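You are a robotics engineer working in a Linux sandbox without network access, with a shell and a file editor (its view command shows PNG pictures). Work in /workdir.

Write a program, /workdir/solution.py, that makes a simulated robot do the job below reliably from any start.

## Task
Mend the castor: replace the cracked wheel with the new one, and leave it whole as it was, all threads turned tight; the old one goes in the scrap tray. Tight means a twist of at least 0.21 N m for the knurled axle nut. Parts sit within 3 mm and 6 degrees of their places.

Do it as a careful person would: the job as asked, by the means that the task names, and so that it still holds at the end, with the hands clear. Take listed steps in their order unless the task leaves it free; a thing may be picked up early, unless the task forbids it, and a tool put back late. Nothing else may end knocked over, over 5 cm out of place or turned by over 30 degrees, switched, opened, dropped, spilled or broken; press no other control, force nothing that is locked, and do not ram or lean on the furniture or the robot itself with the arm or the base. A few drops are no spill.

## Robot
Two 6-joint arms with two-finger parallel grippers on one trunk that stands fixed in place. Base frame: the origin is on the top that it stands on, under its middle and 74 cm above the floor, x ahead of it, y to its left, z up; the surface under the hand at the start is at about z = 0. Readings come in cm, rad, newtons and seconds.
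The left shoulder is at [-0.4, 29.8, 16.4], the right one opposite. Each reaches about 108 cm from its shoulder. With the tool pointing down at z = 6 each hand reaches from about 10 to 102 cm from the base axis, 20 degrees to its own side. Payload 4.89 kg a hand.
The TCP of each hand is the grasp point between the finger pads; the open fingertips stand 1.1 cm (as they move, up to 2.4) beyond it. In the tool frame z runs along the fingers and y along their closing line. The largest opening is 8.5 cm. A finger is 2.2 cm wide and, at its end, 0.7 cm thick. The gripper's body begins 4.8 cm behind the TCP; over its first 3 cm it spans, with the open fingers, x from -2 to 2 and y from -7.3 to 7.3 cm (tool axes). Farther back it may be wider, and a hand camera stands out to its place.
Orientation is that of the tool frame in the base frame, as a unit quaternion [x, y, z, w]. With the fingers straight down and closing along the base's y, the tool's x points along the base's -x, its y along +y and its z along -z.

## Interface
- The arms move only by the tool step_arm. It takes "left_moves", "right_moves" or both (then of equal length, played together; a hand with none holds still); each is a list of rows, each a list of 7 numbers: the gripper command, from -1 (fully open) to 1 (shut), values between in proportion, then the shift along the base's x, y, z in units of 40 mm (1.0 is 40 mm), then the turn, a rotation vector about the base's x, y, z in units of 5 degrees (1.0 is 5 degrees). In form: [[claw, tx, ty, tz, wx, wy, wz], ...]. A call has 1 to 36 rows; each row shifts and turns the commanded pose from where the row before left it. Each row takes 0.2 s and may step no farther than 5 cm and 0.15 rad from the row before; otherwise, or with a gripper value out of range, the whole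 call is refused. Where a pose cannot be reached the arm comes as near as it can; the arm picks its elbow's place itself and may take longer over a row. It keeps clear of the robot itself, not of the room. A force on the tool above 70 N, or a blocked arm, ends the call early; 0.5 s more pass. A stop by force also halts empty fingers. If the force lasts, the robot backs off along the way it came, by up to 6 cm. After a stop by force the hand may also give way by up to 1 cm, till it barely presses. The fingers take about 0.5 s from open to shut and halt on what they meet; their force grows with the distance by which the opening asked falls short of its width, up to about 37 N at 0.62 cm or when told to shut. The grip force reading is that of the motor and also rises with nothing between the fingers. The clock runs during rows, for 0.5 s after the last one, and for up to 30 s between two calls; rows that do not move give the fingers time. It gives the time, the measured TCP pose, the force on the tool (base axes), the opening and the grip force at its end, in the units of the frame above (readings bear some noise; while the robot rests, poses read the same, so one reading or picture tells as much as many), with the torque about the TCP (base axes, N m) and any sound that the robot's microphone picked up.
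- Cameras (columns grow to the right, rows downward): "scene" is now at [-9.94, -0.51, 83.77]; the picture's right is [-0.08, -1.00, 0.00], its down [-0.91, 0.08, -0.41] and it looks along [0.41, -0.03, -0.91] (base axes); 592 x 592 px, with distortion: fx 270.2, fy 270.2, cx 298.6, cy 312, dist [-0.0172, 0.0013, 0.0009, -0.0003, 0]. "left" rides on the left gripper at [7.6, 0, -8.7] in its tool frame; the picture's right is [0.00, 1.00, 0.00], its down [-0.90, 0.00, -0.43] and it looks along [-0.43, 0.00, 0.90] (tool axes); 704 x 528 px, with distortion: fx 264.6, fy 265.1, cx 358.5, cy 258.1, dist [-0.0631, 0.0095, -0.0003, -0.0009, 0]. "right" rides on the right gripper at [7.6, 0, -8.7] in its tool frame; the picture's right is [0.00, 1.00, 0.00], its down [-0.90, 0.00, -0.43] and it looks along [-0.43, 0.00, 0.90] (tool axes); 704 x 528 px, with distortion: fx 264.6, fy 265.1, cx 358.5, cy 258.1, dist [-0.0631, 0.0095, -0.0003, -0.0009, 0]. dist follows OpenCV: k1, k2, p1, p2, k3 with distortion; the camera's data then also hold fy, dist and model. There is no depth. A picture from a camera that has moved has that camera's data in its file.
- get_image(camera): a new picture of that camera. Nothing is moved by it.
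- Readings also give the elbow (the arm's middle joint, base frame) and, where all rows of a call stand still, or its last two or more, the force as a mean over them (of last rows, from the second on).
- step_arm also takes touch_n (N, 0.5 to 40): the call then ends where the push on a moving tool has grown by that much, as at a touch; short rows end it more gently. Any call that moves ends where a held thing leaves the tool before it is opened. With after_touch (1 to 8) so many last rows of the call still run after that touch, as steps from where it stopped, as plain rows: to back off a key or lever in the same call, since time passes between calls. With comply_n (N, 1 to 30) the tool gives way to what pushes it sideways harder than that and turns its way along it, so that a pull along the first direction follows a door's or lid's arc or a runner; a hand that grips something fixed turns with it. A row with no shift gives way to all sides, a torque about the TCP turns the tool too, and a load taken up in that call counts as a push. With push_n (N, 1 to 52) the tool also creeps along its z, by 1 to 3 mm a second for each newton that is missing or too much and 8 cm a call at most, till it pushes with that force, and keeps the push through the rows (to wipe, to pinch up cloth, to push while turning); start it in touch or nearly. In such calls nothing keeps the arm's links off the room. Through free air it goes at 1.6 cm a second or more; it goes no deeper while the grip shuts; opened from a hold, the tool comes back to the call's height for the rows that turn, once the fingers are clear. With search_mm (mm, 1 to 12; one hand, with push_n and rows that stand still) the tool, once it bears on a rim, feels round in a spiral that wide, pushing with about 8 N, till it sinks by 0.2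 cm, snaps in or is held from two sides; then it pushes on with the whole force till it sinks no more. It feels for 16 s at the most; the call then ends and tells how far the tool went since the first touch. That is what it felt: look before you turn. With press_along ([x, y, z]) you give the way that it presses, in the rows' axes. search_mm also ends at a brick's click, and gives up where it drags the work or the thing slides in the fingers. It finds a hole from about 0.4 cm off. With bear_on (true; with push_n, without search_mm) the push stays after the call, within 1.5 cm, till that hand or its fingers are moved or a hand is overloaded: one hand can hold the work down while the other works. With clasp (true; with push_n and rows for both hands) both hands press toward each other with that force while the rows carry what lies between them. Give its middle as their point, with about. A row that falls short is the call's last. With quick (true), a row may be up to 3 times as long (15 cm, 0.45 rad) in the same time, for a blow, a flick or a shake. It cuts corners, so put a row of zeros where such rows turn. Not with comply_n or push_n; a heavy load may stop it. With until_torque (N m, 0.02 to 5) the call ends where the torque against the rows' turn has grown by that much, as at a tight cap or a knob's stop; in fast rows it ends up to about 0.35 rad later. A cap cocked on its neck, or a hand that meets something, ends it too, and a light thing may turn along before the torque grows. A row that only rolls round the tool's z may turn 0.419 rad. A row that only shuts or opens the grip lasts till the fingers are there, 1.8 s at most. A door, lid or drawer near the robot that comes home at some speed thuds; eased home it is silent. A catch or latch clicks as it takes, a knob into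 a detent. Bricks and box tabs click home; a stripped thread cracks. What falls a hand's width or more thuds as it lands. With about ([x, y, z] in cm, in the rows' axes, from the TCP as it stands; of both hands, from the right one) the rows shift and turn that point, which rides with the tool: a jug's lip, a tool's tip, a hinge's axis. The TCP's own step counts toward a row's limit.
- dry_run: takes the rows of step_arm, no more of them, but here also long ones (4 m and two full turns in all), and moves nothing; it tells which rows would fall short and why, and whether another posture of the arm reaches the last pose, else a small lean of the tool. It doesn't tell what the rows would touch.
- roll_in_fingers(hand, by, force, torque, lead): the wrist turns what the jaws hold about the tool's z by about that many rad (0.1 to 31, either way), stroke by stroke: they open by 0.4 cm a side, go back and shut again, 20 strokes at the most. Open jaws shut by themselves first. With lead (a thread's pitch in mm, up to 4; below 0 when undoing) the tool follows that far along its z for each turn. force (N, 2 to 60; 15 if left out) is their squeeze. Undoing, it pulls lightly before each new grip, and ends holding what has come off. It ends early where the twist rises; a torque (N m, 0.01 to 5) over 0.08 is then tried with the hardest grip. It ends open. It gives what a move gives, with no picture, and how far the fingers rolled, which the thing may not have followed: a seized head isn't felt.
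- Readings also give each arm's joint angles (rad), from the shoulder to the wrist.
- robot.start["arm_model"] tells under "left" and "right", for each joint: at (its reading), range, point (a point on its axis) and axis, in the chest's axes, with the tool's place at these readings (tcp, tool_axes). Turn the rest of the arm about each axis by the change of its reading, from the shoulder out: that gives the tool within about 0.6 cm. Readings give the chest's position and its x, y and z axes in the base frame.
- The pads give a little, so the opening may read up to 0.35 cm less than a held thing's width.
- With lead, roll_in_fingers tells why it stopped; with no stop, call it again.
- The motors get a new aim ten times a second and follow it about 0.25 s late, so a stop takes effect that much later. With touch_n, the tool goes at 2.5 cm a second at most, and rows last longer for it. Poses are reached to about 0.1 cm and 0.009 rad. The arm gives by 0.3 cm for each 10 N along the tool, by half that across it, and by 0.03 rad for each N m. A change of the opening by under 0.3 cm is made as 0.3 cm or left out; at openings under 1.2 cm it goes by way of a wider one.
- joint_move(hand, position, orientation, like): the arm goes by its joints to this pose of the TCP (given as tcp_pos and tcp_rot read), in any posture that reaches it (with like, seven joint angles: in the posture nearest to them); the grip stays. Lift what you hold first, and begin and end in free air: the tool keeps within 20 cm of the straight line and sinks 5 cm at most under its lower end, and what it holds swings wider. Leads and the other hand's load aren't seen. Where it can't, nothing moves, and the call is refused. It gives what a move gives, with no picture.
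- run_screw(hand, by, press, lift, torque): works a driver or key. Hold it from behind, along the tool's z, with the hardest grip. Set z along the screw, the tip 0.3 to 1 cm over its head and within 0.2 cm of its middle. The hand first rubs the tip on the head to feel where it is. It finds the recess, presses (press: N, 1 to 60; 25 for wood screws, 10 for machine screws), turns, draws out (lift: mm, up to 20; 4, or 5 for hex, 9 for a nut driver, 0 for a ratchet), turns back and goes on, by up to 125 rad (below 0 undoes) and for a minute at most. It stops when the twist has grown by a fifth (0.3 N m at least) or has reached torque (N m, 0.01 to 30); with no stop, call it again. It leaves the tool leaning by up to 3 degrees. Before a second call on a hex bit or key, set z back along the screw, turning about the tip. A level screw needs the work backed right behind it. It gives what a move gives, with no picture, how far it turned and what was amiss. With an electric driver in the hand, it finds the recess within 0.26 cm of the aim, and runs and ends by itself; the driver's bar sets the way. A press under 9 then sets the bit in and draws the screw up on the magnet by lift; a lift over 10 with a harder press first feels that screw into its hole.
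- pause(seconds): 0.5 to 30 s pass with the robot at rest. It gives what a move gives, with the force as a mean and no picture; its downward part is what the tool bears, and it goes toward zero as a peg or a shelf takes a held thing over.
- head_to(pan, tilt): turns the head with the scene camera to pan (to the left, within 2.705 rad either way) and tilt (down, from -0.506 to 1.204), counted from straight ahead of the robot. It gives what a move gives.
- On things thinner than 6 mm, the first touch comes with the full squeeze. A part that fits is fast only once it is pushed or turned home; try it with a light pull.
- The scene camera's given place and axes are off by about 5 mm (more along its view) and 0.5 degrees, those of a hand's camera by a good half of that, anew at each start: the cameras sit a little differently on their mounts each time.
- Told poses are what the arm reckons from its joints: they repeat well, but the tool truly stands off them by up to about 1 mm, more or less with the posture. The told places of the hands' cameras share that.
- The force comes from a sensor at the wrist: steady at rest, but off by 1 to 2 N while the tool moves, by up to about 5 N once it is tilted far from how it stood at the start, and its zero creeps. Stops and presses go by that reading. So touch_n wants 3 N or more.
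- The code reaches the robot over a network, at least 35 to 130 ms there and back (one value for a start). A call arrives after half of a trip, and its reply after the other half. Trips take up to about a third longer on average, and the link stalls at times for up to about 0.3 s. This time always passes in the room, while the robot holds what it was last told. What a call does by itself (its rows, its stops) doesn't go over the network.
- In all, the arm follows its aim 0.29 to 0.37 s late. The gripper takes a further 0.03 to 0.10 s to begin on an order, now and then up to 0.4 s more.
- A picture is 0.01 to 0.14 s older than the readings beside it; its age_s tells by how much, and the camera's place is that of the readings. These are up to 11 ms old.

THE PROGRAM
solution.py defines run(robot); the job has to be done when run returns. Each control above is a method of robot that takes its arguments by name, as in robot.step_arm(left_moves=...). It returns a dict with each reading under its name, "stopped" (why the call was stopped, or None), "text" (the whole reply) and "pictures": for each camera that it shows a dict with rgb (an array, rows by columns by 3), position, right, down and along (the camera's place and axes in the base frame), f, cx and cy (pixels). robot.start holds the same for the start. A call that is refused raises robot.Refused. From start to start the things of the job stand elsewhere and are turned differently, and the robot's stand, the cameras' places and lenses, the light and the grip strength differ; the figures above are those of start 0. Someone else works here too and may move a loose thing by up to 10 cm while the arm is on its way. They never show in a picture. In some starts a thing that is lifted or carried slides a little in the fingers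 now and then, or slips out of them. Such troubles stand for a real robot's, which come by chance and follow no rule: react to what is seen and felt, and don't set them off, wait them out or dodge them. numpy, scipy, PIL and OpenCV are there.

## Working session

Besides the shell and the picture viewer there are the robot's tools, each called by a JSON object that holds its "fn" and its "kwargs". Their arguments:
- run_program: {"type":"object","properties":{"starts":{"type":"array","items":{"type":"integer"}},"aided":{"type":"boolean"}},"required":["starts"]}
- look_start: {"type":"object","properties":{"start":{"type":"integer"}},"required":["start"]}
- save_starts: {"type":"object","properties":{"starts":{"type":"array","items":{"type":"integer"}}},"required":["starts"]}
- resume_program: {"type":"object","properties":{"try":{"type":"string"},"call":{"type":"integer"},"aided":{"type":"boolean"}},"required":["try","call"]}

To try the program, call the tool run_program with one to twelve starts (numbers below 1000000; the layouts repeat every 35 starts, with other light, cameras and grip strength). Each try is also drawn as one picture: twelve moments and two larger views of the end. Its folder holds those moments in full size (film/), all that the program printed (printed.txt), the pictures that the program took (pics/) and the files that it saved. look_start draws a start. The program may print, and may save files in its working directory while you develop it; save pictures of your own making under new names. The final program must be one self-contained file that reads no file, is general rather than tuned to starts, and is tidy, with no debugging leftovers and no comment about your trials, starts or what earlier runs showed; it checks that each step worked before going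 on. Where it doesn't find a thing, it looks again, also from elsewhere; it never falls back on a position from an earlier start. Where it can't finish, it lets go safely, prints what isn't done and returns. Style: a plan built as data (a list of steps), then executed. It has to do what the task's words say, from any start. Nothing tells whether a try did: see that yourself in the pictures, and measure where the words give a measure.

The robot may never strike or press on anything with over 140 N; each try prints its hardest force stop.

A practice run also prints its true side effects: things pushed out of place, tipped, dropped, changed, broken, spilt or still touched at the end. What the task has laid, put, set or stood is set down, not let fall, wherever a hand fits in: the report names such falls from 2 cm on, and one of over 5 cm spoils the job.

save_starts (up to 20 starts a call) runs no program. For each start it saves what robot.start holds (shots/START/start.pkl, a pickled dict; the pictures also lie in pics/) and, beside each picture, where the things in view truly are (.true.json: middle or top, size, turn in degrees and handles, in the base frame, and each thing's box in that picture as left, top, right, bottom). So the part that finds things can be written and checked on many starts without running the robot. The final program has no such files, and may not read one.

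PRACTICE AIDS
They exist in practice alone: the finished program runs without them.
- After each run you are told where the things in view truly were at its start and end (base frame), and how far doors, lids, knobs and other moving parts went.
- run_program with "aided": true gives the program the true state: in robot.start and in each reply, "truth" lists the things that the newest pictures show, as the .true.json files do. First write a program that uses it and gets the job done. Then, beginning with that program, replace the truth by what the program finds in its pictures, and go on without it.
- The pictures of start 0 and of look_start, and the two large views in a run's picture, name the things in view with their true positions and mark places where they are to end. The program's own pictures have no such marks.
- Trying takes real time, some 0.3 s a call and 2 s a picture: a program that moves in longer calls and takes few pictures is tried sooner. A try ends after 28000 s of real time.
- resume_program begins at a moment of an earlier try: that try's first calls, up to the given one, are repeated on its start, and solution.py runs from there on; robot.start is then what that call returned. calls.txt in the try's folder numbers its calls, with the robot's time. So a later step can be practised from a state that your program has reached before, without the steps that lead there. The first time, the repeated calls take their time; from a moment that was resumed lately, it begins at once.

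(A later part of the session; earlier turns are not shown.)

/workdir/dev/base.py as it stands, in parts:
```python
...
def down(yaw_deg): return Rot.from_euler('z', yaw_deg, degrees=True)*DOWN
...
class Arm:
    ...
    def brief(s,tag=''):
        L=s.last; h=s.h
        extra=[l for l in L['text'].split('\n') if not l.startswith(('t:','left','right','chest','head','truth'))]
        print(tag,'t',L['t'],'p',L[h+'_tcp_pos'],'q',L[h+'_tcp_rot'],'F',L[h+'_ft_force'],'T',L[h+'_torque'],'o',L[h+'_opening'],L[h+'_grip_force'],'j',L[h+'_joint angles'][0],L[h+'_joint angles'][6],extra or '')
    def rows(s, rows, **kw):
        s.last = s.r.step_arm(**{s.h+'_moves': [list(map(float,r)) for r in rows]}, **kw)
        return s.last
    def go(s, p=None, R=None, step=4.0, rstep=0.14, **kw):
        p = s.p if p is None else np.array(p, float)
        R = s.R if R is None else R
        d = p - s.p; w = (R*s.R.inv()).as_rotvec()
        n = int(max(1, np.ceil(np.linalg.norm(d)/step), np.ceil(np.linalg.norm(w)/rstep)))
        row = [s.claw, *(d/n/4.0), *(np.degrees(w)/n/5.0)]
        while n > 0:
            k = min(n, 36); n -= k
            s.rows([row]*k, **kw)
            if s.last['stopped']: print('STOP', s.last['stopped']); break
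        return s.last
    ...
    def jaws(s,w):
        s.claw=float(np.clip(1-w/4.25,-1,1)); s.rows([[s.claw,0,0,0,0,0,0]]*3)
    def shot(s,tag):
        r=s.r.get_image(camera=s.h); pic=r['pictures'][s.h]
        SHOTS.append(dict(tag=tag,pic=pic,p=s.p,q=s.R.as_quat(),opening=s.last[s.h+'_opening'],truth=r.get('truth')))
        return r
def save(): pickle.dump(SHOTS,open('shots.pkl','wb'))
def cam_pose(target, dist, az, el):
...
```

```bash
cd /workdir; cut -c1-230 runs/006_start0/printed.txt | head -48; tail -5 runs/006_start0/calls.txt
```

```text
left t 2.2 p [39.96, 19.97, 54.98] q [0.0, 1.0, -0.002, 0.001] F [-0.3, -0.4, -0.2] T [0.08, -0.04, -0.03] o 8.52 0.0 j 0.236 0.237 
DRY every row is in reach
w8.5 t 9.9 p [24.99, -0.04, 2.98] q [-0.38, 0.925, 0.0, 0.001] F [-0.1, 0.6, 0.5] T [-0.09, -0.01, 0.0] o 8.52 0.1 j 0.85 0.07 
STOP stopped in row 22 (right hand): the force on the tool changed by as much as was asked; the commanded pose now lies on the row's line, as far along as the tool got
  touch t 15.0 p [25.0, -0.02, 1.06] q [-0.38, 0.925, 0.001, 0.001] F [0.4, -0.7, 1.0] T [0.1, 0.05, 0.01] o 8.52 0.1 j 0.85 0.07 ["stopped in row 22 (right hand): the force on the tool changed by as much as was asked; the command
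  pause t 16.2 p [25.0, -0.02, 1.06] q [-0.38, 0.925, 0.0, 0.001] F [0.4, -0.6, 0.8] T [0.08, 0.06, 0.0] o 8.52 0.2 j 0.85 0.07 
w6.5 t 18.7 p [24.98, -0.05, 2.96] q [-0.384, 0.923, 0.0, 0.001] F [-0.1, 0.5, -0.1] T [-0.08, -0.01, -0.02] o 6.53 0.1 j 0.85 0.061 
STOP stopped in row 15 (right hand): the force on the tool changed by as much as was asked; the commanded pose now lies on the row's line, as far along as the tool got
  touch t 22.3 p [24.95, -0.04, 1.73] q [-0.384, 0.923, 0.001, 0.0] F [-0.1, 0.3, 0.7] T [-0.02, -0.01, 0.0] o 6.53 0.3 j 0.85 0.061 ["stopped in row 15 (right hand): the force on the tool changed by as much as was asked; the comm
  pause t 23.5 p [24.95, -0.03, 1.73] q [-0.384, 0.923, 0.001, 0.0] F [0.1, -0.3, 0.7] T [0.04, 0.02, 0.01] o 6.53 0.4 j 0.85 0.061 
w5.5 t 26.1 p [25.06, 0.02, 2.99] q [-0.384, 0.923, -0.003, -0.001] F [0.4, -0.5, -0.2] T [0.08, 0.05, -0.01] o 5.53 0.0 j 0.853 0.065 
STOP stopped in row 12 (right hand): the force on the tool changed by as much as was asked; the commanded pose now lies on the row's line, as far along as the tool got
  touch t 29.2 p [25.07, 0.02, 1.96] q [-0.384, 0.923, -0.003, -0.001] F [0.0, -0.3, 0.4] T [0.04, 0.03, 0.01] o 5.53 0.1 j 0.853 0.063 ["stopped in row 12 (right hand): the force on the tool changed by as much as was asked; the c
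  pause t 30.3 p [25.07, 0.02, 1.96] q [-0.384, 0.923, -0.003, -0.001] F [0.0, -0.3, 0.6] T [0.04, 0.02, 0.0] o 5.53 0.1 j 0.853 0.063 
w4.5 t 32.9 p [24.94, 0.04, 3.02] q [-0.38, 0.925, 0.003, -0.003] F [0.3, 0.0, -0.1] T [0.01, 0.06, -0.01] o 4.52 0.1 j 0.848 0.068 
STOP stopped in row 12 (right hand): the force on the tool changed by as much as was asked; the commanded pose now lies on the row's line, as far along as the tool got
  touch t 35.9 p [24.98, 0.03, 2.13] q [-0.38, 0.925, 0.001, 0.001] F [0.6, 0.1, 0.8] T [0.01, 0.08, 0.0] o 4.52 0.1 j 0.852 0.07 ["stopped in row 12 (right hand): the force on the tool changed by as much as was asked; the command
  pause t 37.0 p [24.98, 0.03, 2.14] q [-0.38, 0.925, 0.001, 0.001] F [0.5, 0.1, 0.4] T [-0.01, 0.08, 0.01] o 4.52 0.2 j 0.852 0.072 
w3.5 t 39.6 p [24.94, -0.1, 2.95] q [-0.384, 0.923, 0.001, 0.0] F [0.0, 0.0, -0.1] T [0.0, 0.01, -0.01] o 3.52 0.1 j 0.85 0.061 
STOP stopped in row 9 (right hand): the force on the tool changed by as much as was asked; the commanded pose now lies on the row's line, as far along as the tool got
  touch t 42.2 p [24.95, -0.04, 2.29] q [-0.384, 0.923, 0.001, 0.0] F [0.1, 0.4, 0.9] T [-0.02, 0.01, 0.01] o 3.52 0.1 j 0.85 0.061 ["stopped in row 9 (right hand): the force on the tool changed by as much as was asked; the comman
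  pause t 43.3 p [24.94, -0.04, 2.3] q [-0.384, 0.923, 0.001, 0.0] F [0.0, 0.4, 0.4] T [-0.05, 0.0, 0.0] o 3.52 0.1 j 0.85 0.061 
w2.0 t 45.8 p [25.05, -0.02, 2.95] q [-0.38, 0.925, 0.001, 0.001] F [-0.3, -0.1, 0.1] T [0.02, -0.03, -0.01] o 2.04 0.0 j 0.85 0.068 
STOP stopped in row 8 (right hand): the force on the tool changed by as much as was asked; the commanded pose now lies on the row's line, as far along as the tool got
  touch t 48.1 p [25.06, -0.02, 2.39] q [-0.38, 0.925, 0.001, 0.001] F [-0.3, 0.5, 0.8] T [-0.05, -0.06, 0.0] o 2.04 0.1 j 0.85 0.068 ["stopped in row 8 (right hand): the force on the tool changed by as much as was asked; the comm
  pause t 49.2 p [25.06, -0.02, 2.39] q [-0.38, 0.925, 0.001, 0.001] F [-0.2, 0.4, 0.8] T [-0.04, -0.04, 0.01] o 2.04 0.0 j 0.85 0.068 
w0.0 t 51.7 p [24.94, -0.01, 3.0] q [-0.384, 0.923, -0.003, -0.001] F [-0.2, 0.2, 0.1] T [-0.03, -0.02, 0.01] o 0.0 26.4 j 0.853 0.065 
STOP stopped in row 9 (right hand): the force on the tool changed by as much as was asked; the commanded pose now lies on the row's line, as far along as the tool got
  touch t 54.2 p [24.94, -0.01, 2.33] q [-0.384, 0.923, -0.003, -0.002] F [0.5, 0.4, 0.6] T [-0.06, 0.08, 0.01] o 0.0 26.8 j 0.853 0.065 ["stopped in row 9 (right hand): the force on the tool changed by as much as was asked; the c
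  pause t 55.4 p [24.94, -0.01, 2.33] q [-0.384, 0.923, -0.003, -0.001] F [0.3, 0.4, 0.4] T [-0.05, 0.05, 0.0] o 0.0 26.5 j 0.853 0.065 
go t 60.5 p [28.23, -15.56, 16.99] q [-0.385, 0.923, 0.003, 0.0] F [-0.4, 0.5, 0.5] T [-0.08, -0.04, 0.0] o 8.52 0.2 j 0.469 -0.321 
again t 61.5 p [28.35, -15.55, 17.02] q [-0.38, 0.925, 0.001, -0.001] F [-0.3, 0.4, 0.5] T [-0.06, -0.04, 0.0] o 8.52 0.1 j 0.471 -0.311 
go t 64.8 p [28.22, -15.56, 16.97] q [0.924, -0.382, 0.001, -0.004] F [-0.5, 0.2, 0.1] T [-0.03, -0.05, 0.0] o 8.52 0.1 j 0.471 -1.887 
again t 65.8 p [28.3, -15.58, 16.99] q [0.924, -0.383, 0.003, 0.0] F [0.0, -0.1, 0.4] T [0.01, 0.0, 0.01] o 8.52 0.1 j 0.475 -1.881 
go t 69.1 p [28.25, -15.56, 17.01] q [-0.382, 0.924, 0.005, 0.002] F [0.1, 0.2, -0.1] T [-0.03, 0.02, 0.0] o 8.52 0.1 j 0.466 -0.318 
again t 70.1 p [28.34, -15.53, 17.04] q [-0.383, 0.924, -0.002, -0.001] F [0.3, 0.2, 0.7] T [-0.03, 0.05, -0.01] o 8.52 0.0 j 0.476 -0.309 
go t 73.5 p [28.32, -15.54, 17.01] q [0.381, 0.925, 0.002, 0.0] F [-0.4, -0.1, 0.1] T [0.01, -0.04, 0.0] o 8.52 0.1 j 0.469 1.251 
again t 74.5 p [28.33, -15.53, 17.07] q [0.385, 0.923, -0.003, 0.002] F [0.0, 0.5, 0.0] T [-0.07, 0.01, -0.01] o 8.52 0.0 j 0.476 1.267 
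go t 77.8 p [28.28, -15.55, 16.92] q [0.924, 0.383, 0.0, 0.001] F [-0.4, 0.3, 0.1] T [-0.05, -0.04, -0.01] o 8.52 0.0 j 0.473 2.827 
again t 78.8 p [28.28, -15.55, 16.92] q [0.923, 0.385, 0.0, 0.001] F [0.0, 0.3, 0.2] T [-0.05, 0.02, -0.01] o 8.52 0.1 j 0.473 2.826 
go t 82.2 p [28.29, -15.55, 17.09] q [0.383, 0.924, 0.003, -0.002] F [-0.1, 0.4, 0.0] T [-0.05, 0.0, 0.0] o 8.52 0.1 j 0.469 1.255 
again t 83.1 p [28.26, -15.56, 16.99] q [0.383, 0.924, -0.002, 0.0] F [-0.2, 0.1, 0.4] T [-0.02, -0.02, 0.0] o 8.52 0.0 j 0.475 1.262 
go t 86.5 p [28.24, -15.56, 17.01] q [-0.383, 0.924, -0.002, 0.001] F [0.6, -0.1, -0.1] T [0.02, 0.09, -0.01] o 8.52 0.1 j 0.476 -0.311 
again t 87.4 p [28.24, -15.56, 17.01] q [-0.382, 0.924, -0.002, 0.001] F [0.4, -0.5, -0.3] T [0.08, 0.06, 0.0] o 8.52 0.0 j 0.476 -0.309 
at nut t 91.2 p [28.29, -15.52, 13.2] q [-0.382, 0.924, -0.001, -0.001] F [-0.1, 0.2, 0.6] T [-0.03, -0.01, 0.0] o 4.2 0.1 j 0.476 -0.309 
grip t 93.3 p [28.27, -15.49, 13.21] q [-0.383, 0.924, 0.0, -0.003] F [-4.1, 0.7, 0.6] T [-0.02, -0.06, 0.03] o 3.0 36.7 j 0.475 -0.311 
roll t 162.8 p [28.18, -15.57, 13.67] q [0.999, -0.047, -0.003, -0.006] F [0.0, 0.5, 0.4] T [-0.08, 0.01, 0.01] o 4.52 0.0 j 0.463 -2.585 ['fingers rolled: -14.835', 'strokes: 6']
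None ['stopped', 'text', 't', 'chest position', 'chest axes', 'head pan, tilt', 'fingers rolled', 'strokes', 'truth', 'pictures']
64 163.0 s get_image
65 228.4 s roll_in_fingers
66 228.6 s get_image
67 294.5 s roll_in_fingers
68 294.7 s get_image
```

```bash
cd /workdir; ls -l --time-style=full-iso solution.py runs/006_start0 | cut -c30-; cat > dev/e3.py <<'E'
def tr(r,*names):
    for t in r['truth']:
        if any(n in t['name'] for n in names): print('    T',t['name'],t.get('centre'),t['yaw'],t.get('tilt'),t.get('foot_top_z'))
def ext(w): return float(np.interp(w,[0,2.04,3.52,4.52,5.53,6.53,8.52],[2.36,2.39,2.29,2.13,1.96,1.73,1.06]))
def run(robot):
    try: run2(robot)
    finally: save()
def run2(robot):
    a = Arm(robot, 'right')
    A=np.array([28.284,-15.556,0]); Z=np.array([0,0,1.]); S=np.array([1,1,0])/2**.5
    for i in range(3):
        a.last=robot.roll_in_fingers(hand='right',by=-31,force=30,lead=-1.25); a.brief('roll')
        r=a.shot('roll%d'%i); tr(r,'nut')
        if a.last['right_opening']<3.1: break
    a.claw=1
    def views(tag,c,z,ys=(45,135,-45,-135)):
        for y in ys:
            a.go([c[0],c[1],z],down(y)); r=a.shot(tag+str(y))
        return r
    def lay(tag,xy,w,zc):
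        a.go(a.p*[1,1,0]+16.5*Z,step=1); a.brief('lifted'); tr(a.shot(tag+'_inhand'),tag)
        a.go([*xy,16.5]); a.go([*xy,zc+0.7],down(45)); a.go([*xy,0],step=0.1,touch_n=4); a.brief('down'); tr(a.shot(tag+'_down'),tag)
        a.jaws(w+1.2); a.go(a.p+5*Z); a.jaws(8.5); tr(a.shot(tag+'_laid'),tag); a.go(a.p*[1,1,0]+16.5*Z)
    def take(tag,s,w,ztip,yaw=45):
        a.go(A+s*S+16.5*Z,down(yaw)); a.shot(tag+'_before'); a.jaws(w+1.2)
        a.go(A+s*S+(ztip+ext(w))*Z,down(yaw),step=1,touch_n=5); a.brief('at '+tag); a.shot(tag+'_around')
        a.jaws(0); a.brief('grip'); a.shot(tag+'_grip')
    lay('nut',(33,-30),3.0,2.4)
    take('washer',0,2.6,10.18); lay('washer',(25,-30),2.6,2.4)
    take('plate',4.2,3.6,9.45); lay('plate',(40,-38),3.6,2.4)
    take('guard',0,4.7,8.45); lay('guard',(18,-12),4.7,2.4)
    take('outer',0,3.6,8.35); lay('outer',(20,2),3.6,4.4)
    views('brakeon',A,16.5); 
    take('brake',-3.8,4.2,5.4); lay('brake',(40,-24),4.2,2.9)
    views('crackon',A,16.5)
    take('cracked',0,3.6,4.95); lay('cracked',(9.1,13.1),3.6,4.8)
    views('bare',A,16.5)
    a.go(A+25*Z,down(45))
    for az,el in ((225,45),(315,40),(315,12)):
        p,R=cam_pose(A+2*S+7*Z,21,az,el); a.go(p,R); a.shot('bareside')
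    a.go(A+35*Z,down(45)); a.shot('over')
    a.go([38,-28,30],down(45)); tr(a.shot('over'),'')
E
cat dev/base.py dev/e3.py > solution.py
```

```text
 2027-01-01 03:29:55.310746413 +0000 solution.py



1294 1970-01-01 00:00:00.000000000 +0000 calls.txt
4096 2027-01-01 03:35:37.997336309 +0000 film
9544 1970-01-01 00:00:00.000000000 +0000 film.png
4096 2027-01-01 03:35:20.039906017 +0000 pics
8805 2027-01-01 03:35:20.053335451 +0000 printed.txt
7396 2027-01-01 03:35:20.061335451 +0000 shots.pkl
3764 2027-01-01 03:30:07.143413195 +0000 solution.py
```

{"fn": "resume_program", "kwargs": {"try": "006_start0", "call": 68, "aided": true}}

```text
start 0: the program ran to its end; ended at 715 s after 161 calls; force stops 1, the hardest at 70 N; side effects: none; picture: runs/007_start0/film.png
truly, at the start (base frame, cm): new wheel middle [55.9, -29.0, 1.4], turned -50.0 degrees; brake block middle [29.1, -14.7, 6.0], turned -45.0 degrees; outer wheel middle [28.3, -15.6, 7.7], turned -45.0 degrees; thread guard middle [28.3, -15.6, 8.8], turned -45.0 degrees; fork plate middle [31.0, -12.8, 10.2], turned -45.0 degrees; thick washer middle [28.3, -15.6, 10.4], turned -45.0 degrees; knurled axle nut middle [28.3, -15.6, 11.4], turned -45.0 degrees; cracked wheel middle [28.3, -15.6, 4.3], turned -45.0 degrees; scrap tray top [8.1, 13.1, 0.4], turned -45.0 degrees; leaflet middle [50.8, 2.6, 13.3], turned -48.0 degrees
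truly, at the end (base frame, cm): new wheel middle [55.9, -29.0, 1.4], turned -50.0 degrees; brake block middle [43.5, -20.5, 1.0], turned -45.0 degrees; outer wheel middle [20.1, 2.0, 1.4], turned -39.0 degrees; thread guard middle [18.0, -12.1, 0.5], turned -53.0 degrees; fork plate middle [39.9, -38.3, 0.8], turned -45.0 degrees; thick washer middle [37.1, -41.0, 1.0], turned -44.0 degrees; knurled axle nut middle [37.1, -41.0, 2.0], turned -11.0 degrees; cracked wheel middle [9.2, 13.2, 1.8], turned -45.0 degrees; scrap tray top [8.1, 13.1, 0.4], turned -45.0 degrees; leaflet middle [50.8, 2.6, 13.3], turned -48.0 degrees; scrap tray middle [8.1, 13.1, 2.0], turned -45.0 degrees
st at 70 N']
    T brake block [29.1, -14.7, 14.9] -44.0 1 [13.8, 16.0]
STOP stopped in row 12 (right hand): the force on the tool changed by as much as was asked; the commanded pose now lies on the row's line, as far along as the tool got
down t 649.2 p [39.97, -23.95, 2.71] q [-0.382, 0.924, -0.001, 0.0] F [-0.3, 0.4, 1.3] T [-0.04, -0.04, 0.01] o 4.2 36.1 j 0.134 -0.649 ['stops so far: 1, the hardest at 70 N', "stopped in row 12 (right hand): the force on the tool changed by as much as was asked; the commanded pose now lies on the row's line, as far along as the tool got"]
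    T brake block [43.5, -20.5, 1.0] -44.0 1 [0.0, 2.1]
    T brake block [43.5, -20.5, 1.0] -45.0 0 [0.0, 2.0]
at cracked t 675.6 p [28.24, -15.59, 7.3] q [-0.381, 0.925, -0.001, -0.001] F [0.2, 0.4, 0.5] T [-0.04, 0.03, 0.0] o 4.8 0.0 j 0.473 -0.309 ['stops so far: 1, the hardest at 70 N']
grip t 677.4 p [28.22, -15.58, 7.31] q [-0.381, 0.925, -0.001, -0.002] F [-0.1, 0.0, 0.8] T [0.0, 0.01, 0.01] o 3.8 36.5 j 0.473 -0.309 ['stops so far: 1, the hardest at 70 N']
lifted t 680.3 p [28.22, -15.57, 16.49] q [-0.381, 0.925, 0.0, -0.001] F [0.2, 0.1, -1.3] T [0.0, 0.03, 0.0] o 3.8 36.7 j 0.473 -0.309 ['stops so far: 1, the hardest at 70 N']
    T cracked wheel [28.3, -15.6, 13.4] -45.0 0 [12.0, 14.8]
STOP stopped in row 10 (right hand): the force on the tool changed by as much as was asked; the commanded pose now lies on the row's line, as far along as the tool got
down t 687.0 p [9.17, 13.13, 4.85] q [-0.381, 0.925, 0.003, 0.002] F [0.6, 0.1, 0.9] T [0.0, 0.05, 0.01] o 3.8 36.9 j 1.269 0.485 ['stops so far: 1, the hardest at 70 N', "stopped in row 10 (right hand): the force on the tool changed by as much as was asked; the commanded pose now lies on the row's line, as far along as the tool got"]
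    T cracked wheel [9.2, 13.2, 1.8] -45.0 0 [0.4, 3.3]
    T cracked wheel [9.2, 13.2, 1.8] -45.0 0 [0.4, 3.2]
    T new wheel [55.9, -29.0, 1.4] -50.0 0 [0.0, 2.8]
    T brake block [43.5, -20.5, 1.0] -45.0 0 [0.0, 2.0]
    T outer wheel [20.1, 2.0, 1.4] -39.0 0 [0.0, 2.8]
    T thread guard [18.0, -12.1, 0.5] -53.0 0 [0.0, 1.1]
    T fork plate [39.9, -38.3, 0.8] -45.0 0 [0.0, 1.6]
    T thick washer [37.1, -41.0, 1.0] -44.0 0 [0.7, 1.2]
    T knurled axle nut [37.1, -41.0, 2.0] -11.0 0 [1.2, 2.8]
    T cracked wheel [9.2, 13.2, 1.8] -45.0 0 [0.4, 3.2]
    T scrap tray None -45.0 None None
    T leaflet [50.8, 2.6, 13.3] -48.0 0 [0.0, 26.5]
    T scrap tray [8.1, 13.1, 2.0] -45.0 0 [0.0, 4.0]
```

```bash
cd /workdir; sed -e 's/"stopped in row.*//' -e 's/; the commanded.*//' runs/007_start0/printed.txt | cut -c1-260 | head -64; cat runs/007_start0/calls.txt | sed -n 66,76p
```

```text
roll t 358.8 p [28.26, -15.56, 14.29] q [-0.114, 0.993, 0.004, -0.009] F [-0.2, 0.2, 0.6] T [-0.02, -0.02, 0.0] o 4.49 0.0 j 0.463 0.234 ['fingers rolled: -5.149', 'strokes: 6']
    T knurled axle nut [28.3, -15.6, 12.2] 86.0 0 [11.4, 13.0]
roll t 436.7 p [28.24, -15.59, 14.51] q [0.382, 0.924, 0.003, -0.013] F [0.3, 0.7, 1.0] T [-0.09, 0.03, 0.0] o 4.39 0.1 j 0.454 1.237 ['fingers rolled: -7.226', 'strokes: 8']
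    T knurled axle nut [28.3, -15.6, 12.2] -68.0 0 [11.4, 13.0]
roll t 506.1 p [28.24, -15.54, 14.67] q [0.734, -0.679, -0.016, 0.004] F [0.0, 0.0, 0.7] T [-0.01, 0.01, 0.02] o 4.49 0.1 j 0.454 -1.196 ['fingers rolled: -8.378', 'strokes: 8']
    T knurled axle nut [28.3, -15.6, 12.2] 140.0 0 [11.4, 13.0]
STOP stopped in row 2 (right hand): the held thing left the tool
lifted t 507.5 p [28.19, -15.55, 16.55] q [0.734, -0.679, -0.015, 0.004] F [0.1, -0.2, 0.1] T [0.02, 0.03, 0.0] o 0.0 30.0 j 0.454 -1.196 ['stopped in row 2 (right hand): the held thing left the tool
    T knurled axle nut [28.3, -15.6, 12.2] 129.0 0 [11.4, 13.0]
STOP stopped in row 10 (right hand): the force on the tool changed by as much as was asked
down t 514.0 p [33.02, -29.97, 2.35] q [-0.384, 0.923, 0.0, -0.002] F [0.2, 0.3, 0.9] T [-0.04, 0.03, -0.01] o 0.0 29.8 j -0.051 -0.84 [
    T knurled axle nut [28.3, -15.6, 12.2] 129.0 0 [11.4, 13.0]
    T knurled axle nut [28.3, -15.6, 12.2] 129.0 0 [11.4, 13.0]
at washer t 526.5 p [28.28, -15.59, 12.55] q [-0.384, 0.923, 0.001, 0.002] F [-0.1, 0.6, 1.4] T [-0.09, 0.0, 0.01] o 3.8 0.1 j 0.471 -0.318 
grip t 528.3 p [28.23, -15.55, 12.61] q [-0.384, 0.923, 0.002, 0.001] F [-1.9, 2.6, 1.2] T [-0.02, 0.04, 0.0] o 2.96 37.0 j 0.471 -0.318 
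STOP stopped in row 4 (right hand): the force on the tool passed its limit at 70 N (the readings are from after the stop)
lifted t 529.8 p [28.09, -15.68, 13.45] q [-0.384, 0.923, 0.001, -0.001] F [-1.0, -0.3, -1.6] T [-0.05, 0.16, -0.01] o 2.83 36.9 j 0.469 -0.319 ['stops so far: 1, the hardest at 70 N', 'stopped in row 4 (right hand): the force on the tool passed its limit at 7
    T thick washer [28.3, -15.6, 10.4] -45.0 0 [10.1, 10.6]
STOP stopped in row 3 (right hand): the held thing left the tool
down t 544.4 p [25.09, -29.32, 4.83] q [-0.384, 0.923, 0.0, 0.002] F [0.2, -0.3, 0.8] T [0.04, 0.03, 0.0] o 0.0 29.8 j -0.04 -0.829 ['stops so far: 1, the hardest at 70 N']
    T thick washer [28.3, -15.6, 10.4] -45.0 0 [10.1, 10.6]
    T thick washer [28.3, -15.6, 10.4] -45.0 0 [10.1, 10.6]
at plate t 556.6 p [31.25, -12.63, 11.82] q [-0.384, 0.923, -0.001, -0.001] F [-0.7, 0.4, 0.7] T [-0.05, -0.09, -0.01] o 4.84 0.0 j 0.508 -0.281 ['stops so far: 1, the hardest at 70 N']
grip t 558.4 p [31.21, -12.62, 11.82] q [-0.384, 0.923, 0.0, 0.0] F [-0.4, 0.3, 0.8] T [-0.03, -0.03, -0.01] o 3.6 36.3 j 0.508 -0.281 ['stops so far: 1, the hardest at 70 N']
lifted t 560.3 p [31.21, -12.63, 16.5] q [-0.384, 0.923, 0.0, 0.001] F [-0.2, -0.1, -1.5] T [0.05, -0.06, -0.02] o 3.6 36.1 j 0.508 -0.281 ['stops so far: 1, the hardest at 70 N']
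    T fork plate [31.0, -12.9, 14.9] -45.0 0 [14.1, 15.7]
STOP stopped in row 10 (right hand): the force on the tool changed by as much as was asked
down t 566.8 p [40.1, -38.01, 2.48] q [-0.384, 0.923, -0.001, -0.002] F [-0.4, 0.2, -1.0] T [0.0, -0.08, 0.0] o 3.6 36.6 j -0.281 -1.07 ['stops so far: 1, the hardest at 70 N', 
    T fork plate [39.9, -38.3, 0.9] -45.0 0 [0.0, 1.7]
    T fork plate [39.9, -38.3, 0.8] -45.0 0 [0.0, 1.6]
at guard t 580.1 p [28.29, -15.53, 10.49] q [-0.383, 0.924, -0.001, -0.001] F [0.1, 0.5, 0.6] T [-0.07, 0.01, 0.01] o 5.92 0.2 j 0.475 -0.312 ['stops so far: 1, the hardest at 70 N']
grip t 581.8 p [28.29, -15.52, 10.52] q [-0.383, 0.924, -0.001, -0.001] F [0.6, 0.2, 0.7] T [-0.02, 0.08, 0.0] o 4.8 36.5 j 0.475 -0.312 ['stops so far: 1, the hardest at 70 N']
lifted t 584.0 p [28.24, -15.52, 16.51] q [-0.383, 0.924, -0.001, -0.001] F [0.0, -0.1, 0.1] T [0.02, 0.01, 0.0] o 4.8 36.7 j 0.475 -0.312 ['stops so far: 1, the hardest at 70 N']
    T thread guard [28.3, -15.6, 14.8] -45.0 0 [14.2, 15.3]
STOP stopped in row 11 (right hand): the force on the tool changed by as much as was asked
down t 589.8 p [17.96, -12.01, 2.23] q [-0.383, 0.924, 0.001, -0.001] F [-0.8, -0.4, 0.8] T [0.06, 0.0, -0.03] o 4.76 35.1 j 0.763 -0.024 ['stops so far: 1, the hardest at 70 N', 
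    T thread guard [18.0, -12.1, 0.6] -52.0 0 [0.1, 1.2]
    T thread guard [18.0, -12.1, 0.5] -53.0 0 [0.0, 1.1]
at outer t 602.4 p [28.25, -15.48, 10.62] q [-0.38, 0.925, 0.002, 0.0] F [0.3, 0.7, 0.7] T [-0.09, 0.05, 0.01] o 4.84 0.1 j 0.471 -0.309 ['stops so far: 1, the hardest at 70 N']
grip t 604.1 p [28.24, -15.47, 10.63] q [-0.38, 0.925, 0.002, 0.001] F [0.5, 1.0, 0.4] T [-0.14, 0.08, 0.0] o 3.76 36.8 j 0.471 -0.309 ['stops so far: 1, the hardest at 70 N']
lifted t 606.3 p [28.21, -15.5, 16.52] q [-0.38, 0.925, 0.002, 0.0] F [-0.3, -0.1, -0.6] T [0.02, -0.05, 0.01] o 3.76 37.1 j 0.471 -0.309 ['stops so far: 1, the hardest at 70 N']
    T outer wheel [28.2, -15.5, 13.5] -39.0 0 [12.1, 14.9]
STOP stopped in row 10 (right hand): the force on the tool changed by as much as was asked
down t 612.2 p [20.11, 2.01, 4.41] q [-0.384, 0.923, -0.001, -0.002] F [0.1, 0.8, 0.6] T [-0.06, -0.01, 0.0] o 3.76 36.7 j 0.965 0.176 ['stops so far: 1, the hardest at 70 N', 
    T outer wheel [20.1, 2.0, 1.4] -39.0 0 [0.0, 2.8]
    T outer wheel [20.1, 2.0, 1.4] -39.0 0 [0.0, 2.8]
at brake t 638.4 p [25.56, -18.24, 7.63] q [-0.382, 0.924, 0.002, 0.004] F [0.1, 0.7, 0.4] T [-0.09, 0.02, 0.0] o 5.4 0.0 j 0.429 -0.356 ['stops so far: 1, the hardest at 70 N']
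grip t 640.2 p [25.56, -18.24, 7.63] q [-0.382, 0.924, 0.002, 0.004] F [0.0, 0.9, 1.0] T [-0.14, 0.01, 0.0] o 4.2 36.6 j 0.428 -0.356 ['stops so far: 1, the hardest at 70 N']
lifted t 642.9 p [25.54, -18.26, 16.56] q [-0.382, 0.924, 0.002, 0.004] F [0.4, 0.1, -0.2] T [-0.02, 0.06, 0.0] o 4.2 36.7 j 0.428 -0.356 ['stops so far: 1, the hardest at 70 N']
    T brake block [29.1, -14.7, 14.9] -44.0 1 [13.8, 16.0]
STOP stopped in row 12 (right hand): the force on the tool changed by as much as was asked
down t 649.2 p [39.97, -23.95, 2.71] q [-0.382, 0.924, -0.001, 0.0] F [-0.3, 0.4, 1.3] T [-0.04, -0.04, 0.01] o 4.2 36.1 j 0.134 -0.649 ['stops so far: 1, the hardest at 70 N', 
    T brake block [43.5, -20.5, 1.0] -44.0 1 [0.0, 2.1]
    T brake block [43.5, -20.5, 1.0] -45.0 0 [0.0, 2.0]
at cracked t 675.6 p [28.24, -15.59, 7.3] q [-0.381, 0.925, -0.001, -0.001] F [0.2, 0.4, 0.5] T [-0.04, 0.03, 0.0] o 4.8 0.0 j 0.473 -0.309 ['stops so far: 1, the hardest at 70 N']
grip t 677.4 p [28.22, -15.58, 7.31] q [-0.381, 0.925, -0.001, -0.002] F [-0.1, 0.0, 0.8] T [0.0, 0.01, 0.01] o 3.8 36.5 j 0.473 -0.309 ['stops so far: 1, the hardest at 70 N']
lifted t 680.3 p [28.22, -15.57, 16.49] q [-0.381, 0.925, 0.0, -0.001] F [0.2, 0.1, -1.3] T [0.0, 0.03, 0.0] o 3.8 36.7 j 0.473 -0.309 ['stops so far: 1, the hardest at 70 N']
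    T cracked wheel [28.3, -15.6, 13.4] -45.0 0 [12.0, 14.8]
STOP stopped in row 10 (right hand): the force on the tool changed by as much as was asked
down t 687.0 p [9.17, 13.13, 4.85] q [-0.381, 0.925, 0.003, 0.002] F [0.6, 0.1, 0.9] T [0.0, 0.05, 0.01] o 3.8 36.9 j 1.269 0.485 ['stops so far: 1, the hardest at 70 N', 
    T cracked wheel [9.2, 13.2, 1.8] -45.0 0 [0.4, 3.3]
    T cracked wheel [9.2, 13.2, 1.8] -45.0 0 [0.4, 3.2]
    T new wheel [55.9, -29.0, 1.4] -50.0 0 [0.0, 2.8]
    T brake block [43.5, -20.5, 1.0] -45.0 0 [0.0, 2.0]
66 228.6 s get_image
67 294.5 s roll_in_fingers
68 294.7 s get_image
69 358.8 s roll_in_fingers
70 358.9 s get_image
71 436.7 s roll_in_fingers
72 436.8 s get_image
73 506.1 s roll_in_fingers
74 506.3 s get_image
75 507.5 s step_arm
76 507.6 s get_image
```

```bash
cd /workdir; cat > dev/sheet.py <<'E'
import sys,pickle,re
from PIL import Image,ImageDraw
# sheet.py run regex out scale box [cols]
S=pickle.load(open(f'runs/{sys.argv[1]}/shots.pkl','rb')); sc=float(sys.argv[4]); box=tuple(map(int,sys.argv[5].split(',')))
ims=[]
for i,s in enumerate(S):
    if re.search(sys.argv[2],f"{i}:{s['tag']}"):
        im=Image.fromarray(s['pic']['rgb']).crop(box); im=im.resize((int(im.width*sc),int(im.height*sc)),Image.BICUBIC)
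        ImageDraw.Draw(im).text((4,4),f"{i} {s['tag']}",fill=(255,0,255),font_size=18); ims.append(im)
n=len(ims); w,h=ims[0].size; cols=min(n,2000//w); M=Image.new('RGB',(cols*w,-(-n//cols)*h))
for k,i in enumerate(ims): M.paste(i,((k%cols)*w,(k//cols)*h))
M.save(sys.argv[3]); print(n,M.size)
E
python3 dev/sheet.py 007_start0 'roll|nut_inhand|washer_' /tmp/a.png 2 240,230,480,450
```

```text
10 (1920, 1320)
```

View /tmp/a.png

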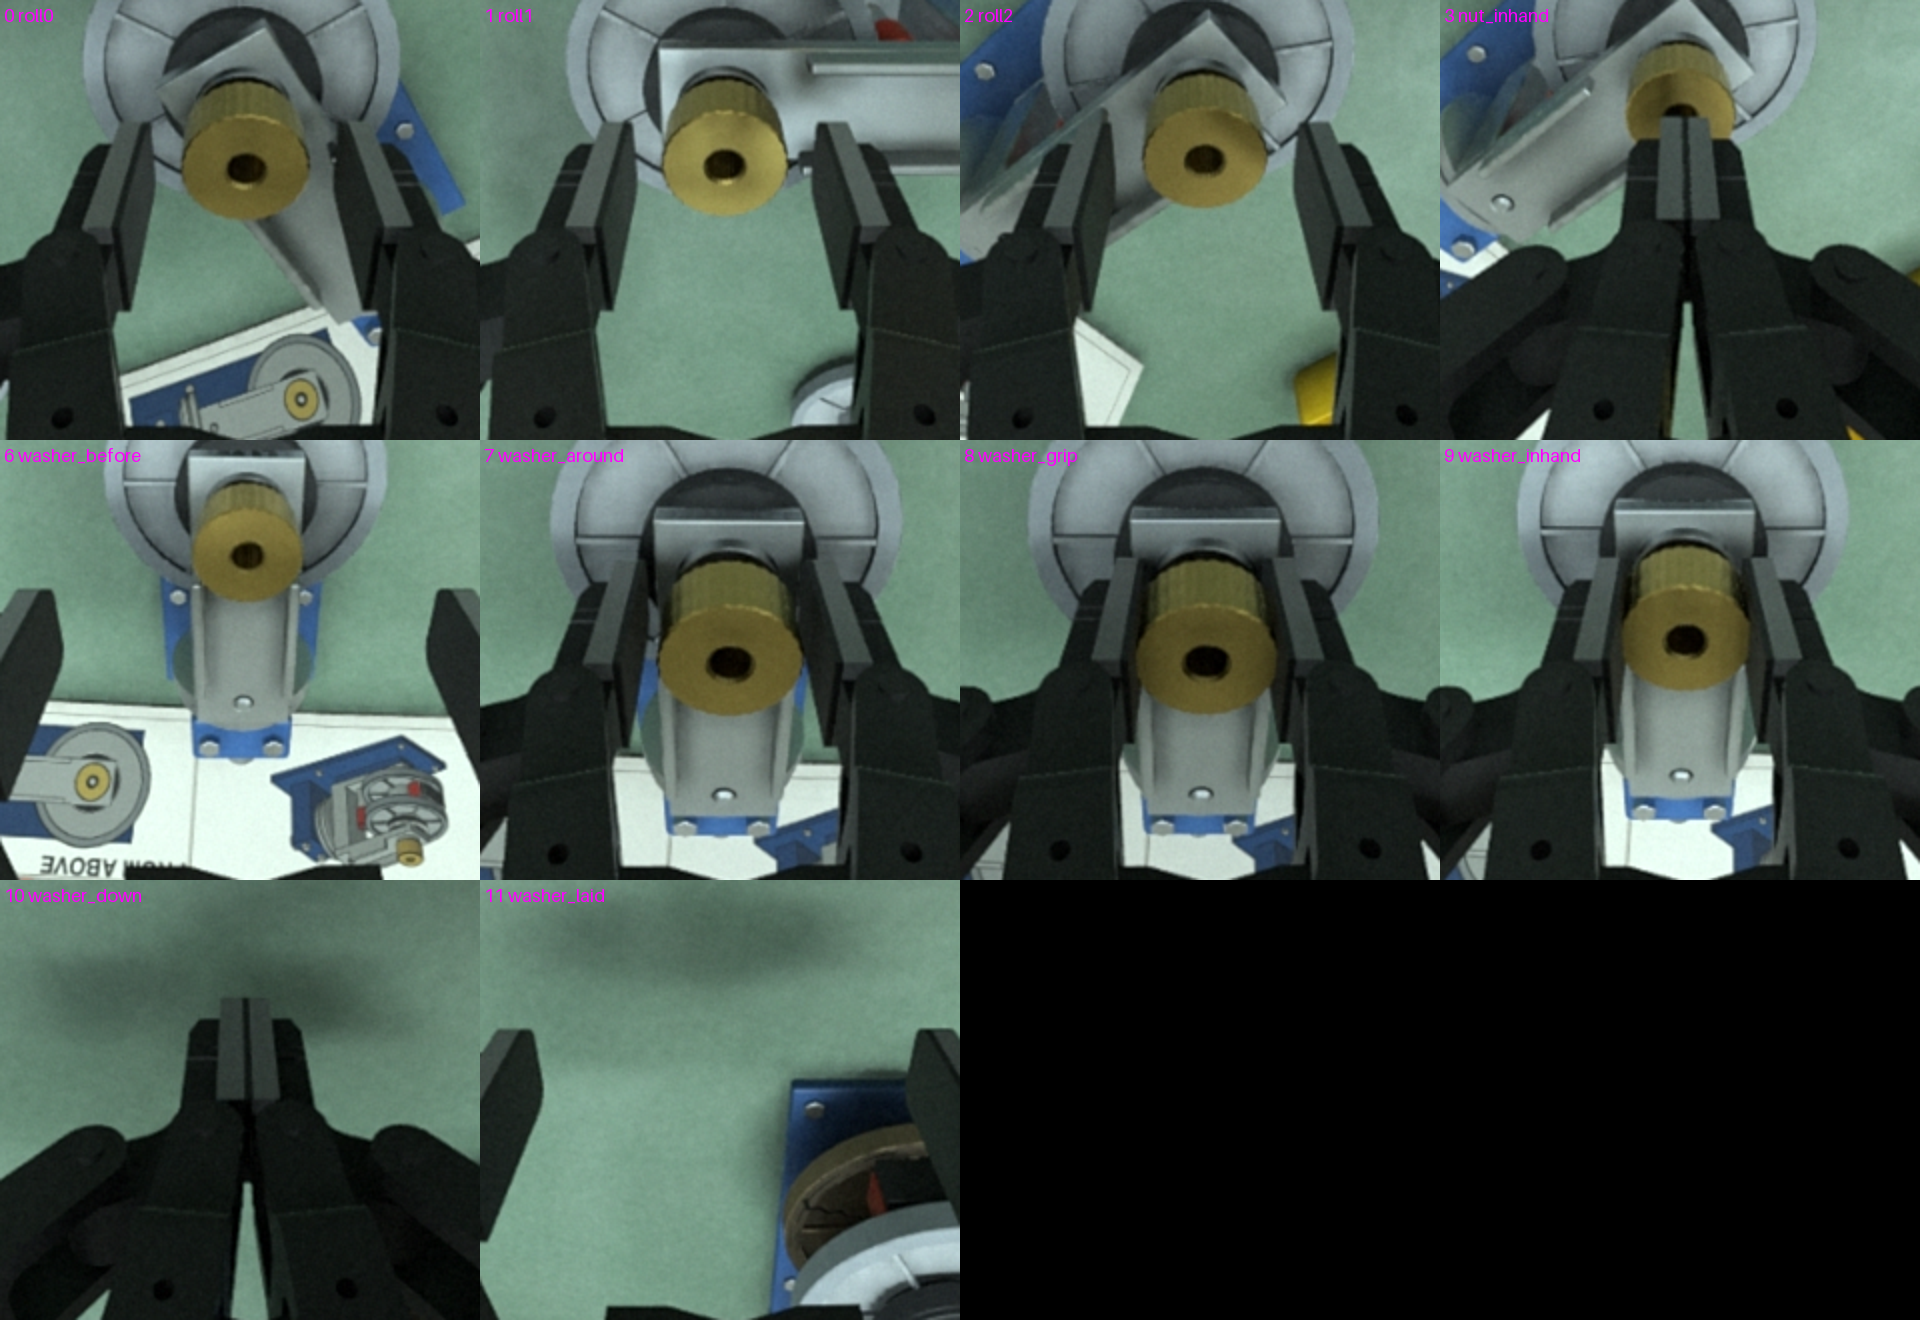

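```bash
cd /workdir; sed -i "s/extra=\[l for l in L\['text'\].split('\\\\n') if not l.startswith((/extra=[l[:60] for l in L['text'].split('\\\\n') if not l.startswith(('stops so','stopped',/" dev/base.py; sed -i "s/print('STOP', s.last\['stopped'\])/print('STOP', s.last['stopped'][:90])/" dev/base.py; cat >> dev/base.py <<'E'
def tr(r,*names):
    for t in r['truth']:
        if any(n in t['name'] for n in names): print('    T',t['name'],t.get('centre'),t['yaw'],t.get('tilt'),t.get('foot_top_z'))
def ext(w): return float(np.interp(w,[0,2.04,3.52,4.52,5.53,6.53,8.52],[2.36,2.39,2.29,2.13,1.96,1.73,1.06]))
def run(robot):
    try: run2(robot)
    finally: save()
A=np.array([28.284,-15.556,0]); Z=np.array([0,0,1.]); S=np.array([1,1,0])/2**.5
E
cat > dev/e4.py <<'E'
def run2(robot):
    a = Arm(robot, 'right'); a.claw=1-4.5/4.25
    a.go(A+13.9*Z,down(45)); a.go(A+13.9*Z,down(-60)); a.brief('pre')
    a.jaws(0); a.brief('grip'); tr(a.shot('g'),'nut')
    for i in range(7):
        a.rows([[1,0,0,0.05,0,0,0]]+[[1,0,0,0,0,0,0]]*2); a.brief('pull'); tr(a.shot('g'),'nut')
        a.rows([[1,0,0,-0.05,0,0,0]]+[[1,0,0,0,0,0,2]]*3+[[1,0,0,0,0,0,0]]*2); a.brief('turn'); tr(a.shot('g'),'nut')
    for i in range(5):
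        a.rows([[1,0,0,0.05,0,0,0]]+[[1,0,0,0,0,0,0]]*2); a.brief('pull'); tr(a.shot('g'),'nut')
E
cat dev/base.py dev/e4.py > solution.py
```

```text
(no output)
```

{"fn": "resume_program", "kwargs": {"try": "006_start0", "call": 68, "aided": true}}

```text
start 0: the program ran to its end; ended at 338 s after 42 calls; force stops 0; side effects: castor nut is still touched; picture: runs/008_start0/film.png
truly, at the start (base frame, cm): new wheel middle [55.9, -29.0, 1.4], turned -50.0 degrees; brake block middle [29.1, -14.7, 6.0], turned -45.0 degrees; outer wheel middle [28.3, -15.6, 7.7], turned -45.0 degrees; thread guard middle [28.3, -15.6, 8.8], turned -45.0 degrees; fork plate middle [31.0, -12.8, 10.2], turned -45.0 degrees; thick washer middle [28.3, -15.6, 10.4], turned -45.0 degrees; knurled axle nut middle [28.3, -15.6, 11.4], turned -45.0 degrees; cracked wheel middle [28.3, -15.6, 4.3], turned -45.0 degrees; scrap tray top [8.1, 13.1, 0.4], turned -45.0 degrees; leaflet middle [50.8, 2.6, 13.3], turned -48.0 degrees
truly, at the end (base frame, cm): new wheel middle [55.9, -29.0, 1.4], turned -50.0 degrees; brake block middle [29.1, -14.7, 6.0], turned -45.0 degrees; outer wheel middle [28.3, -15.6, 7.7], turned -45.0 degrees; thread guard middle [28.3, -15.6, 8.8], turned -45.0 degrees; fork plate middle [31.0, -12.8, 10.2], turned -45.0 degrees; thick washer middle [28.3, -15.6, 10.4], turned -45.0 degrees; knurled axle nut middle [28.5, -15.6, 13.1], turned -66.0 degrees; cracked wheel middle [28.3, -15.6, 4.3], turned -45.0 degrees; scrap tray top [8.1, 13.1, 0.4], turned -45.0 degrees; leaflet middle [50.8, 2.6, 13.3], turned -48.0 degrees; scrap tray middle [8.1, 13.1, 2.0], turned -45.0 degrees
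51 
    T knurled axle nut [28.3, -15.6, 12.3] 174.0 0 [11.5, 13.1]
turn t 318.8 p [28.3, -15.49, 13.83] q [-0.501, 0.865, 0.002, -0.002] F [-3.1, 4.5, 0.8] T [0.01, 0.11, -0.01] o 2.83 36.6 j 0.471 -0.579 
    T knurled axle nut [28.3, -15.6, 12.2] -156.0 0 [11.4, 13.0]
pull t 320.3 p [28.28, -15.49, 13.97] q [-0.501, 0.866, 0.001, -0.004] F [-3.4, 4.1, -0.5] T [0.09, 0.03, 0.0] o 2.83 36.8 j 0.473 -0.576 
    T knurled axle nut [28.3, -15.6, 12.3] -156.0 0 [11.5, 13.1]
turn t 322.5 p [28.25, -15.47, 13.81] q [0.708, -0.706, -0.001, 0.004] F [-3.3, 3.8, 1.4] T [0.15, 0.1, 0.0] o 2.83 36.4 j 0.475 -1.098 
    T knurled axle nut [28.3, -15.6, 12.2] -126.0 0 [11.4, 13.0]
pull t 324.1 p [28.23, -15.48, 13.95] q [0.708, -0.706, -0.001, 0.004] F [-3.0, 4.0, -0.4] T [0.09, 0.11, -0.01] o 2.83 36.2 j 0.475 -1.098 
    T knurled axle nut [28.3, -15.6, 12.3] -126.0 0 [11.5, 13.1]
turn t 326.2 p [28.2, -15.48, 13.82] q [0.866, -0.499, -0.002, 0.001] F [-6.5, 4.5, 1.9] T [0.06, 0.16, 0.0] o 2.83 37.0 j 0.475 -1.62 
    T knurled axle nut [28.3, -15.6, 12.2] -96.0 0 [11.4, 13.0]
pull t 327.8 p [28.17, -15.51, 13.93] q [0.866, -0.499, -0.002, 0.001] F [-5.7, 4.7, -1.0] T [0.09, 0.15, -0.01] o 2.83 36.3 j 0.475 -1.621 
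    T knurled axle nut [28.3, -15.6, 12.3] -96.0 0 [11.5, 13.1]
turn t 329.9 p [28.17, -15.49, 13.84] q [0.966, -0.259, -0.001, 0.002] F [-7.2, 0.8, 2.4] T [0.02, 0.14, 0.0] o 2.83 36.8 j 0.476 -2.142 
    T knurled axle nut [28.3, -15.6, 12.2] -66.0 0 [11.4, 13.0]
pull t 331.5 p [28.15, -15.49, 13.9] q [0.966, -0.259, -0.001, 0.002] F [-5.8, 1.2, -0.8] T [0.04, 0.19, -0.01] o 2.83 36.4 j 0.476 -2.142 
    T knurled axle nut [28.3, -15.6, 12.3] -66.0 0 [11.4, 13.1]
pull t 333.0 p [28.37, -15.54, 14.21] q [0.966, -0.26, 0.001, 0.001] F [0.0, 0.5, 0.1] T [-0.07, 0.0, -0.02] o 2.83 36.5 j 0.475 -2.14 
    T knurled axle nut [28.6, -15.6, 12.5] -66.0 0 [11.7, 13.3]
pull t 334.6 p [28.38, -15.52, 14.38] q [0.965, -0.26, 0.001, 0.001] F [-0.1, 0.5, 0.2] T [-0.07, 0.0, 0.0] o 2.83 36.7 j 0.475 -2.14 
    T knurled axle nut [28.6, -15.6, 12.7] -66.0 0 [11.9, 13.5]
pull t 336.1 p [28.38, -15.54, 14.54] q [0.965, -0.26, 0.001, 0.001] F [-0.3, 0.9, -0.4] T [-0.13, -0.04, -0.01] o 2.83 36.4 j 0.475 -2.14 
    T knurled axle nut [28.6, -15.6, 12.9] -66.0 0 [12.1, 13.7]
pull t 337.6 p [28.34, -15.54, 14.82] q [0.965, -0.26, 0.001, 0.001] F [0.0, 0.4, -0.1] T [-0.06, 0.01, -0.02] o 2.83 37.0 j 0.475 -2.14 
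    T knurled axle nut [28.5, -15.6, 13.1] -66.0 0 [12.3, 14.0]
```

```bash
cd /workdir; head -24 runs/008_start0/printed.txt
```

```text
pre t 302.5 p [28.32, -15.59, 13.85] q [0.502, 0.865, 0.001, 0.0] F [0.0, -0.3, -0.2] T [0.05, 0.02, 0.01] o 4.49 0.2 j 0.471 1.522 
grip t 304.0 p [28.27, -15.66, 13.83] q [0.501, 0.865, 0.0, -0.003] F [-4.5, -3.2, 1.6] T [-0.13, -0.04, 0.03] o 2.83 36.6 j 0.468 1.517 
    T knurled axle nut [28.3, -15.6, 12.2] 84.0 0 [11.4, 13.0]
pull t 305.6 p [28.29, -15.61, 13.95] q [0.501, 0.865, 0.001, -0.005] F [-2.5, -2.2, -0.4] T [-0.07, 0.06, 0.0] o 2.83 36.7 j 0.464 1.515 
    T knurled axle nut [28.3, -15.5, 12.3] 84.0 0 [11.5, 13.1]
turn t 307.8 p [28.31, -15.57, 13.83] q [0.261, 0.965, 0.0, -0.002] F [-1.1, -0.1, 0.7] T [0.04, -0.17, 0.0] o 2.83 36.6 j 0.469 0.997 
    T knurled axle nut [28.3, -15.5, 12.2] 114.0 0 [11.4, 13.0]
pull t 309.3 p [28.28, -15.61, 14.02] q [0.261, 0.965, 0.0, -0.002] F [-0.4, 0.1, 0.1] T [0.0, -0.07, 0.0] o 2.83 36.5 j 0.469 0.998 
    T knurled axle nut [28.3, -15.5, 12.3] 114.0 0 [11.5, 13.1]
turn t 311.4 p [28.34, -15.57, 13.81] q [0.0, 1.0, 0.0, -0.003] F [-0.1, 0.4, 0.9] T [-0.04, 0.01, 0.01] o 2.83 36.9 j 0.469 0.469 
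    T knurled axle nut [28.3, -15.6, 12.2] 144.0 0 [11.4, 13.0]
pull t 313.0 p [28.33, -15.61, 13.99] q [0.0, 1.0, 0.0, -0.003] F [-0.5, 0.2, 0.2] T [-0.02, -0.06, -0.01] o 2.83 36.8 j 0.469 0.469 
    T knurled axle nut [28.3, -15.6, 12.3] 144.0 0 [11.5, 13.1]
turn t 315.1 p [28.33, -15.53, 13.83] q [-0.258, 0.966, 0.001, -0.003] F [0.4, 0.6, 0.2] T [-0.01, 0.08, 0.0] o 2.83 36.5 j 0.469 -0.052 
    T knurled axle nut [28.3, -15.6, 12.2] 174.0 0 [11.4, 13.0]
pull t 316.6 p [28.31, -15.54, 14.01] q [-0.257, 0.966, 0.001, -0.003] F [0.5, 0.4, -0.8] T [-0.04, 0.09, -0.01] o 2.83 36.6 j 0.469 -0.051 
    T knurled axle nut [28.3, -15.6, 12.3] 174.0 0 [11.5, 13.1]
turn t 318.8 p [28.3, -15.49, 13.83] q [-0.501, 0.865, 0.002, -0.002] F [-3.1, 4.5, 0.8] T [0.01, 0.11, -0.01] o 2.83 36.6 j 0.471 -0.579 
    T knurled axle nut [28.3, -15.6, 12.2] -156.0 0 [11.4, 13.0]
pull t 320.3 p [28.28, -15.49, 13.97] q [-0.501, 0.866, 0.001, -0.004] F [-3.4, 4.1, -0.5] T [0.09, 0.03, 0.0] o 2.83 36.8 j 0.473 -0.576 
    T knurled axle nut [28.3, -15.6, 12.3] -156.0 0 [11.5, 13.1]
turn t 322.5 p [28.25, -15.47, 13.81] q [0.708, -0.706, -0.001, 0.004] F [-3.3, 3.8, 1.4] T [0.15, 0.1, 0.0] o 2.83 36.4 j 0.475 -1.098 
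    T knurled axle nut [28.3, -15.6, 12.2] -126.0 0 [11.4, 13.0]
pull t 324.1 p [28.23, -15.48, 13.95] q [0.708, -0.706, -0.001, 0.004] F [-3.0, 4.0, -0.4] T [0.09, 0.11, -0.01] o 2.83 36.2 j 0.475 -1.098 
```

```bash
cd /workdir; python3 dev/sheet.py 007_start0 '(plate|guard|outer|brake|cracked)_(before|inhand|down|laid)' /tmp/a.png 1.4 180,170,535,450
```

```text
20 (1984, 1960)
```

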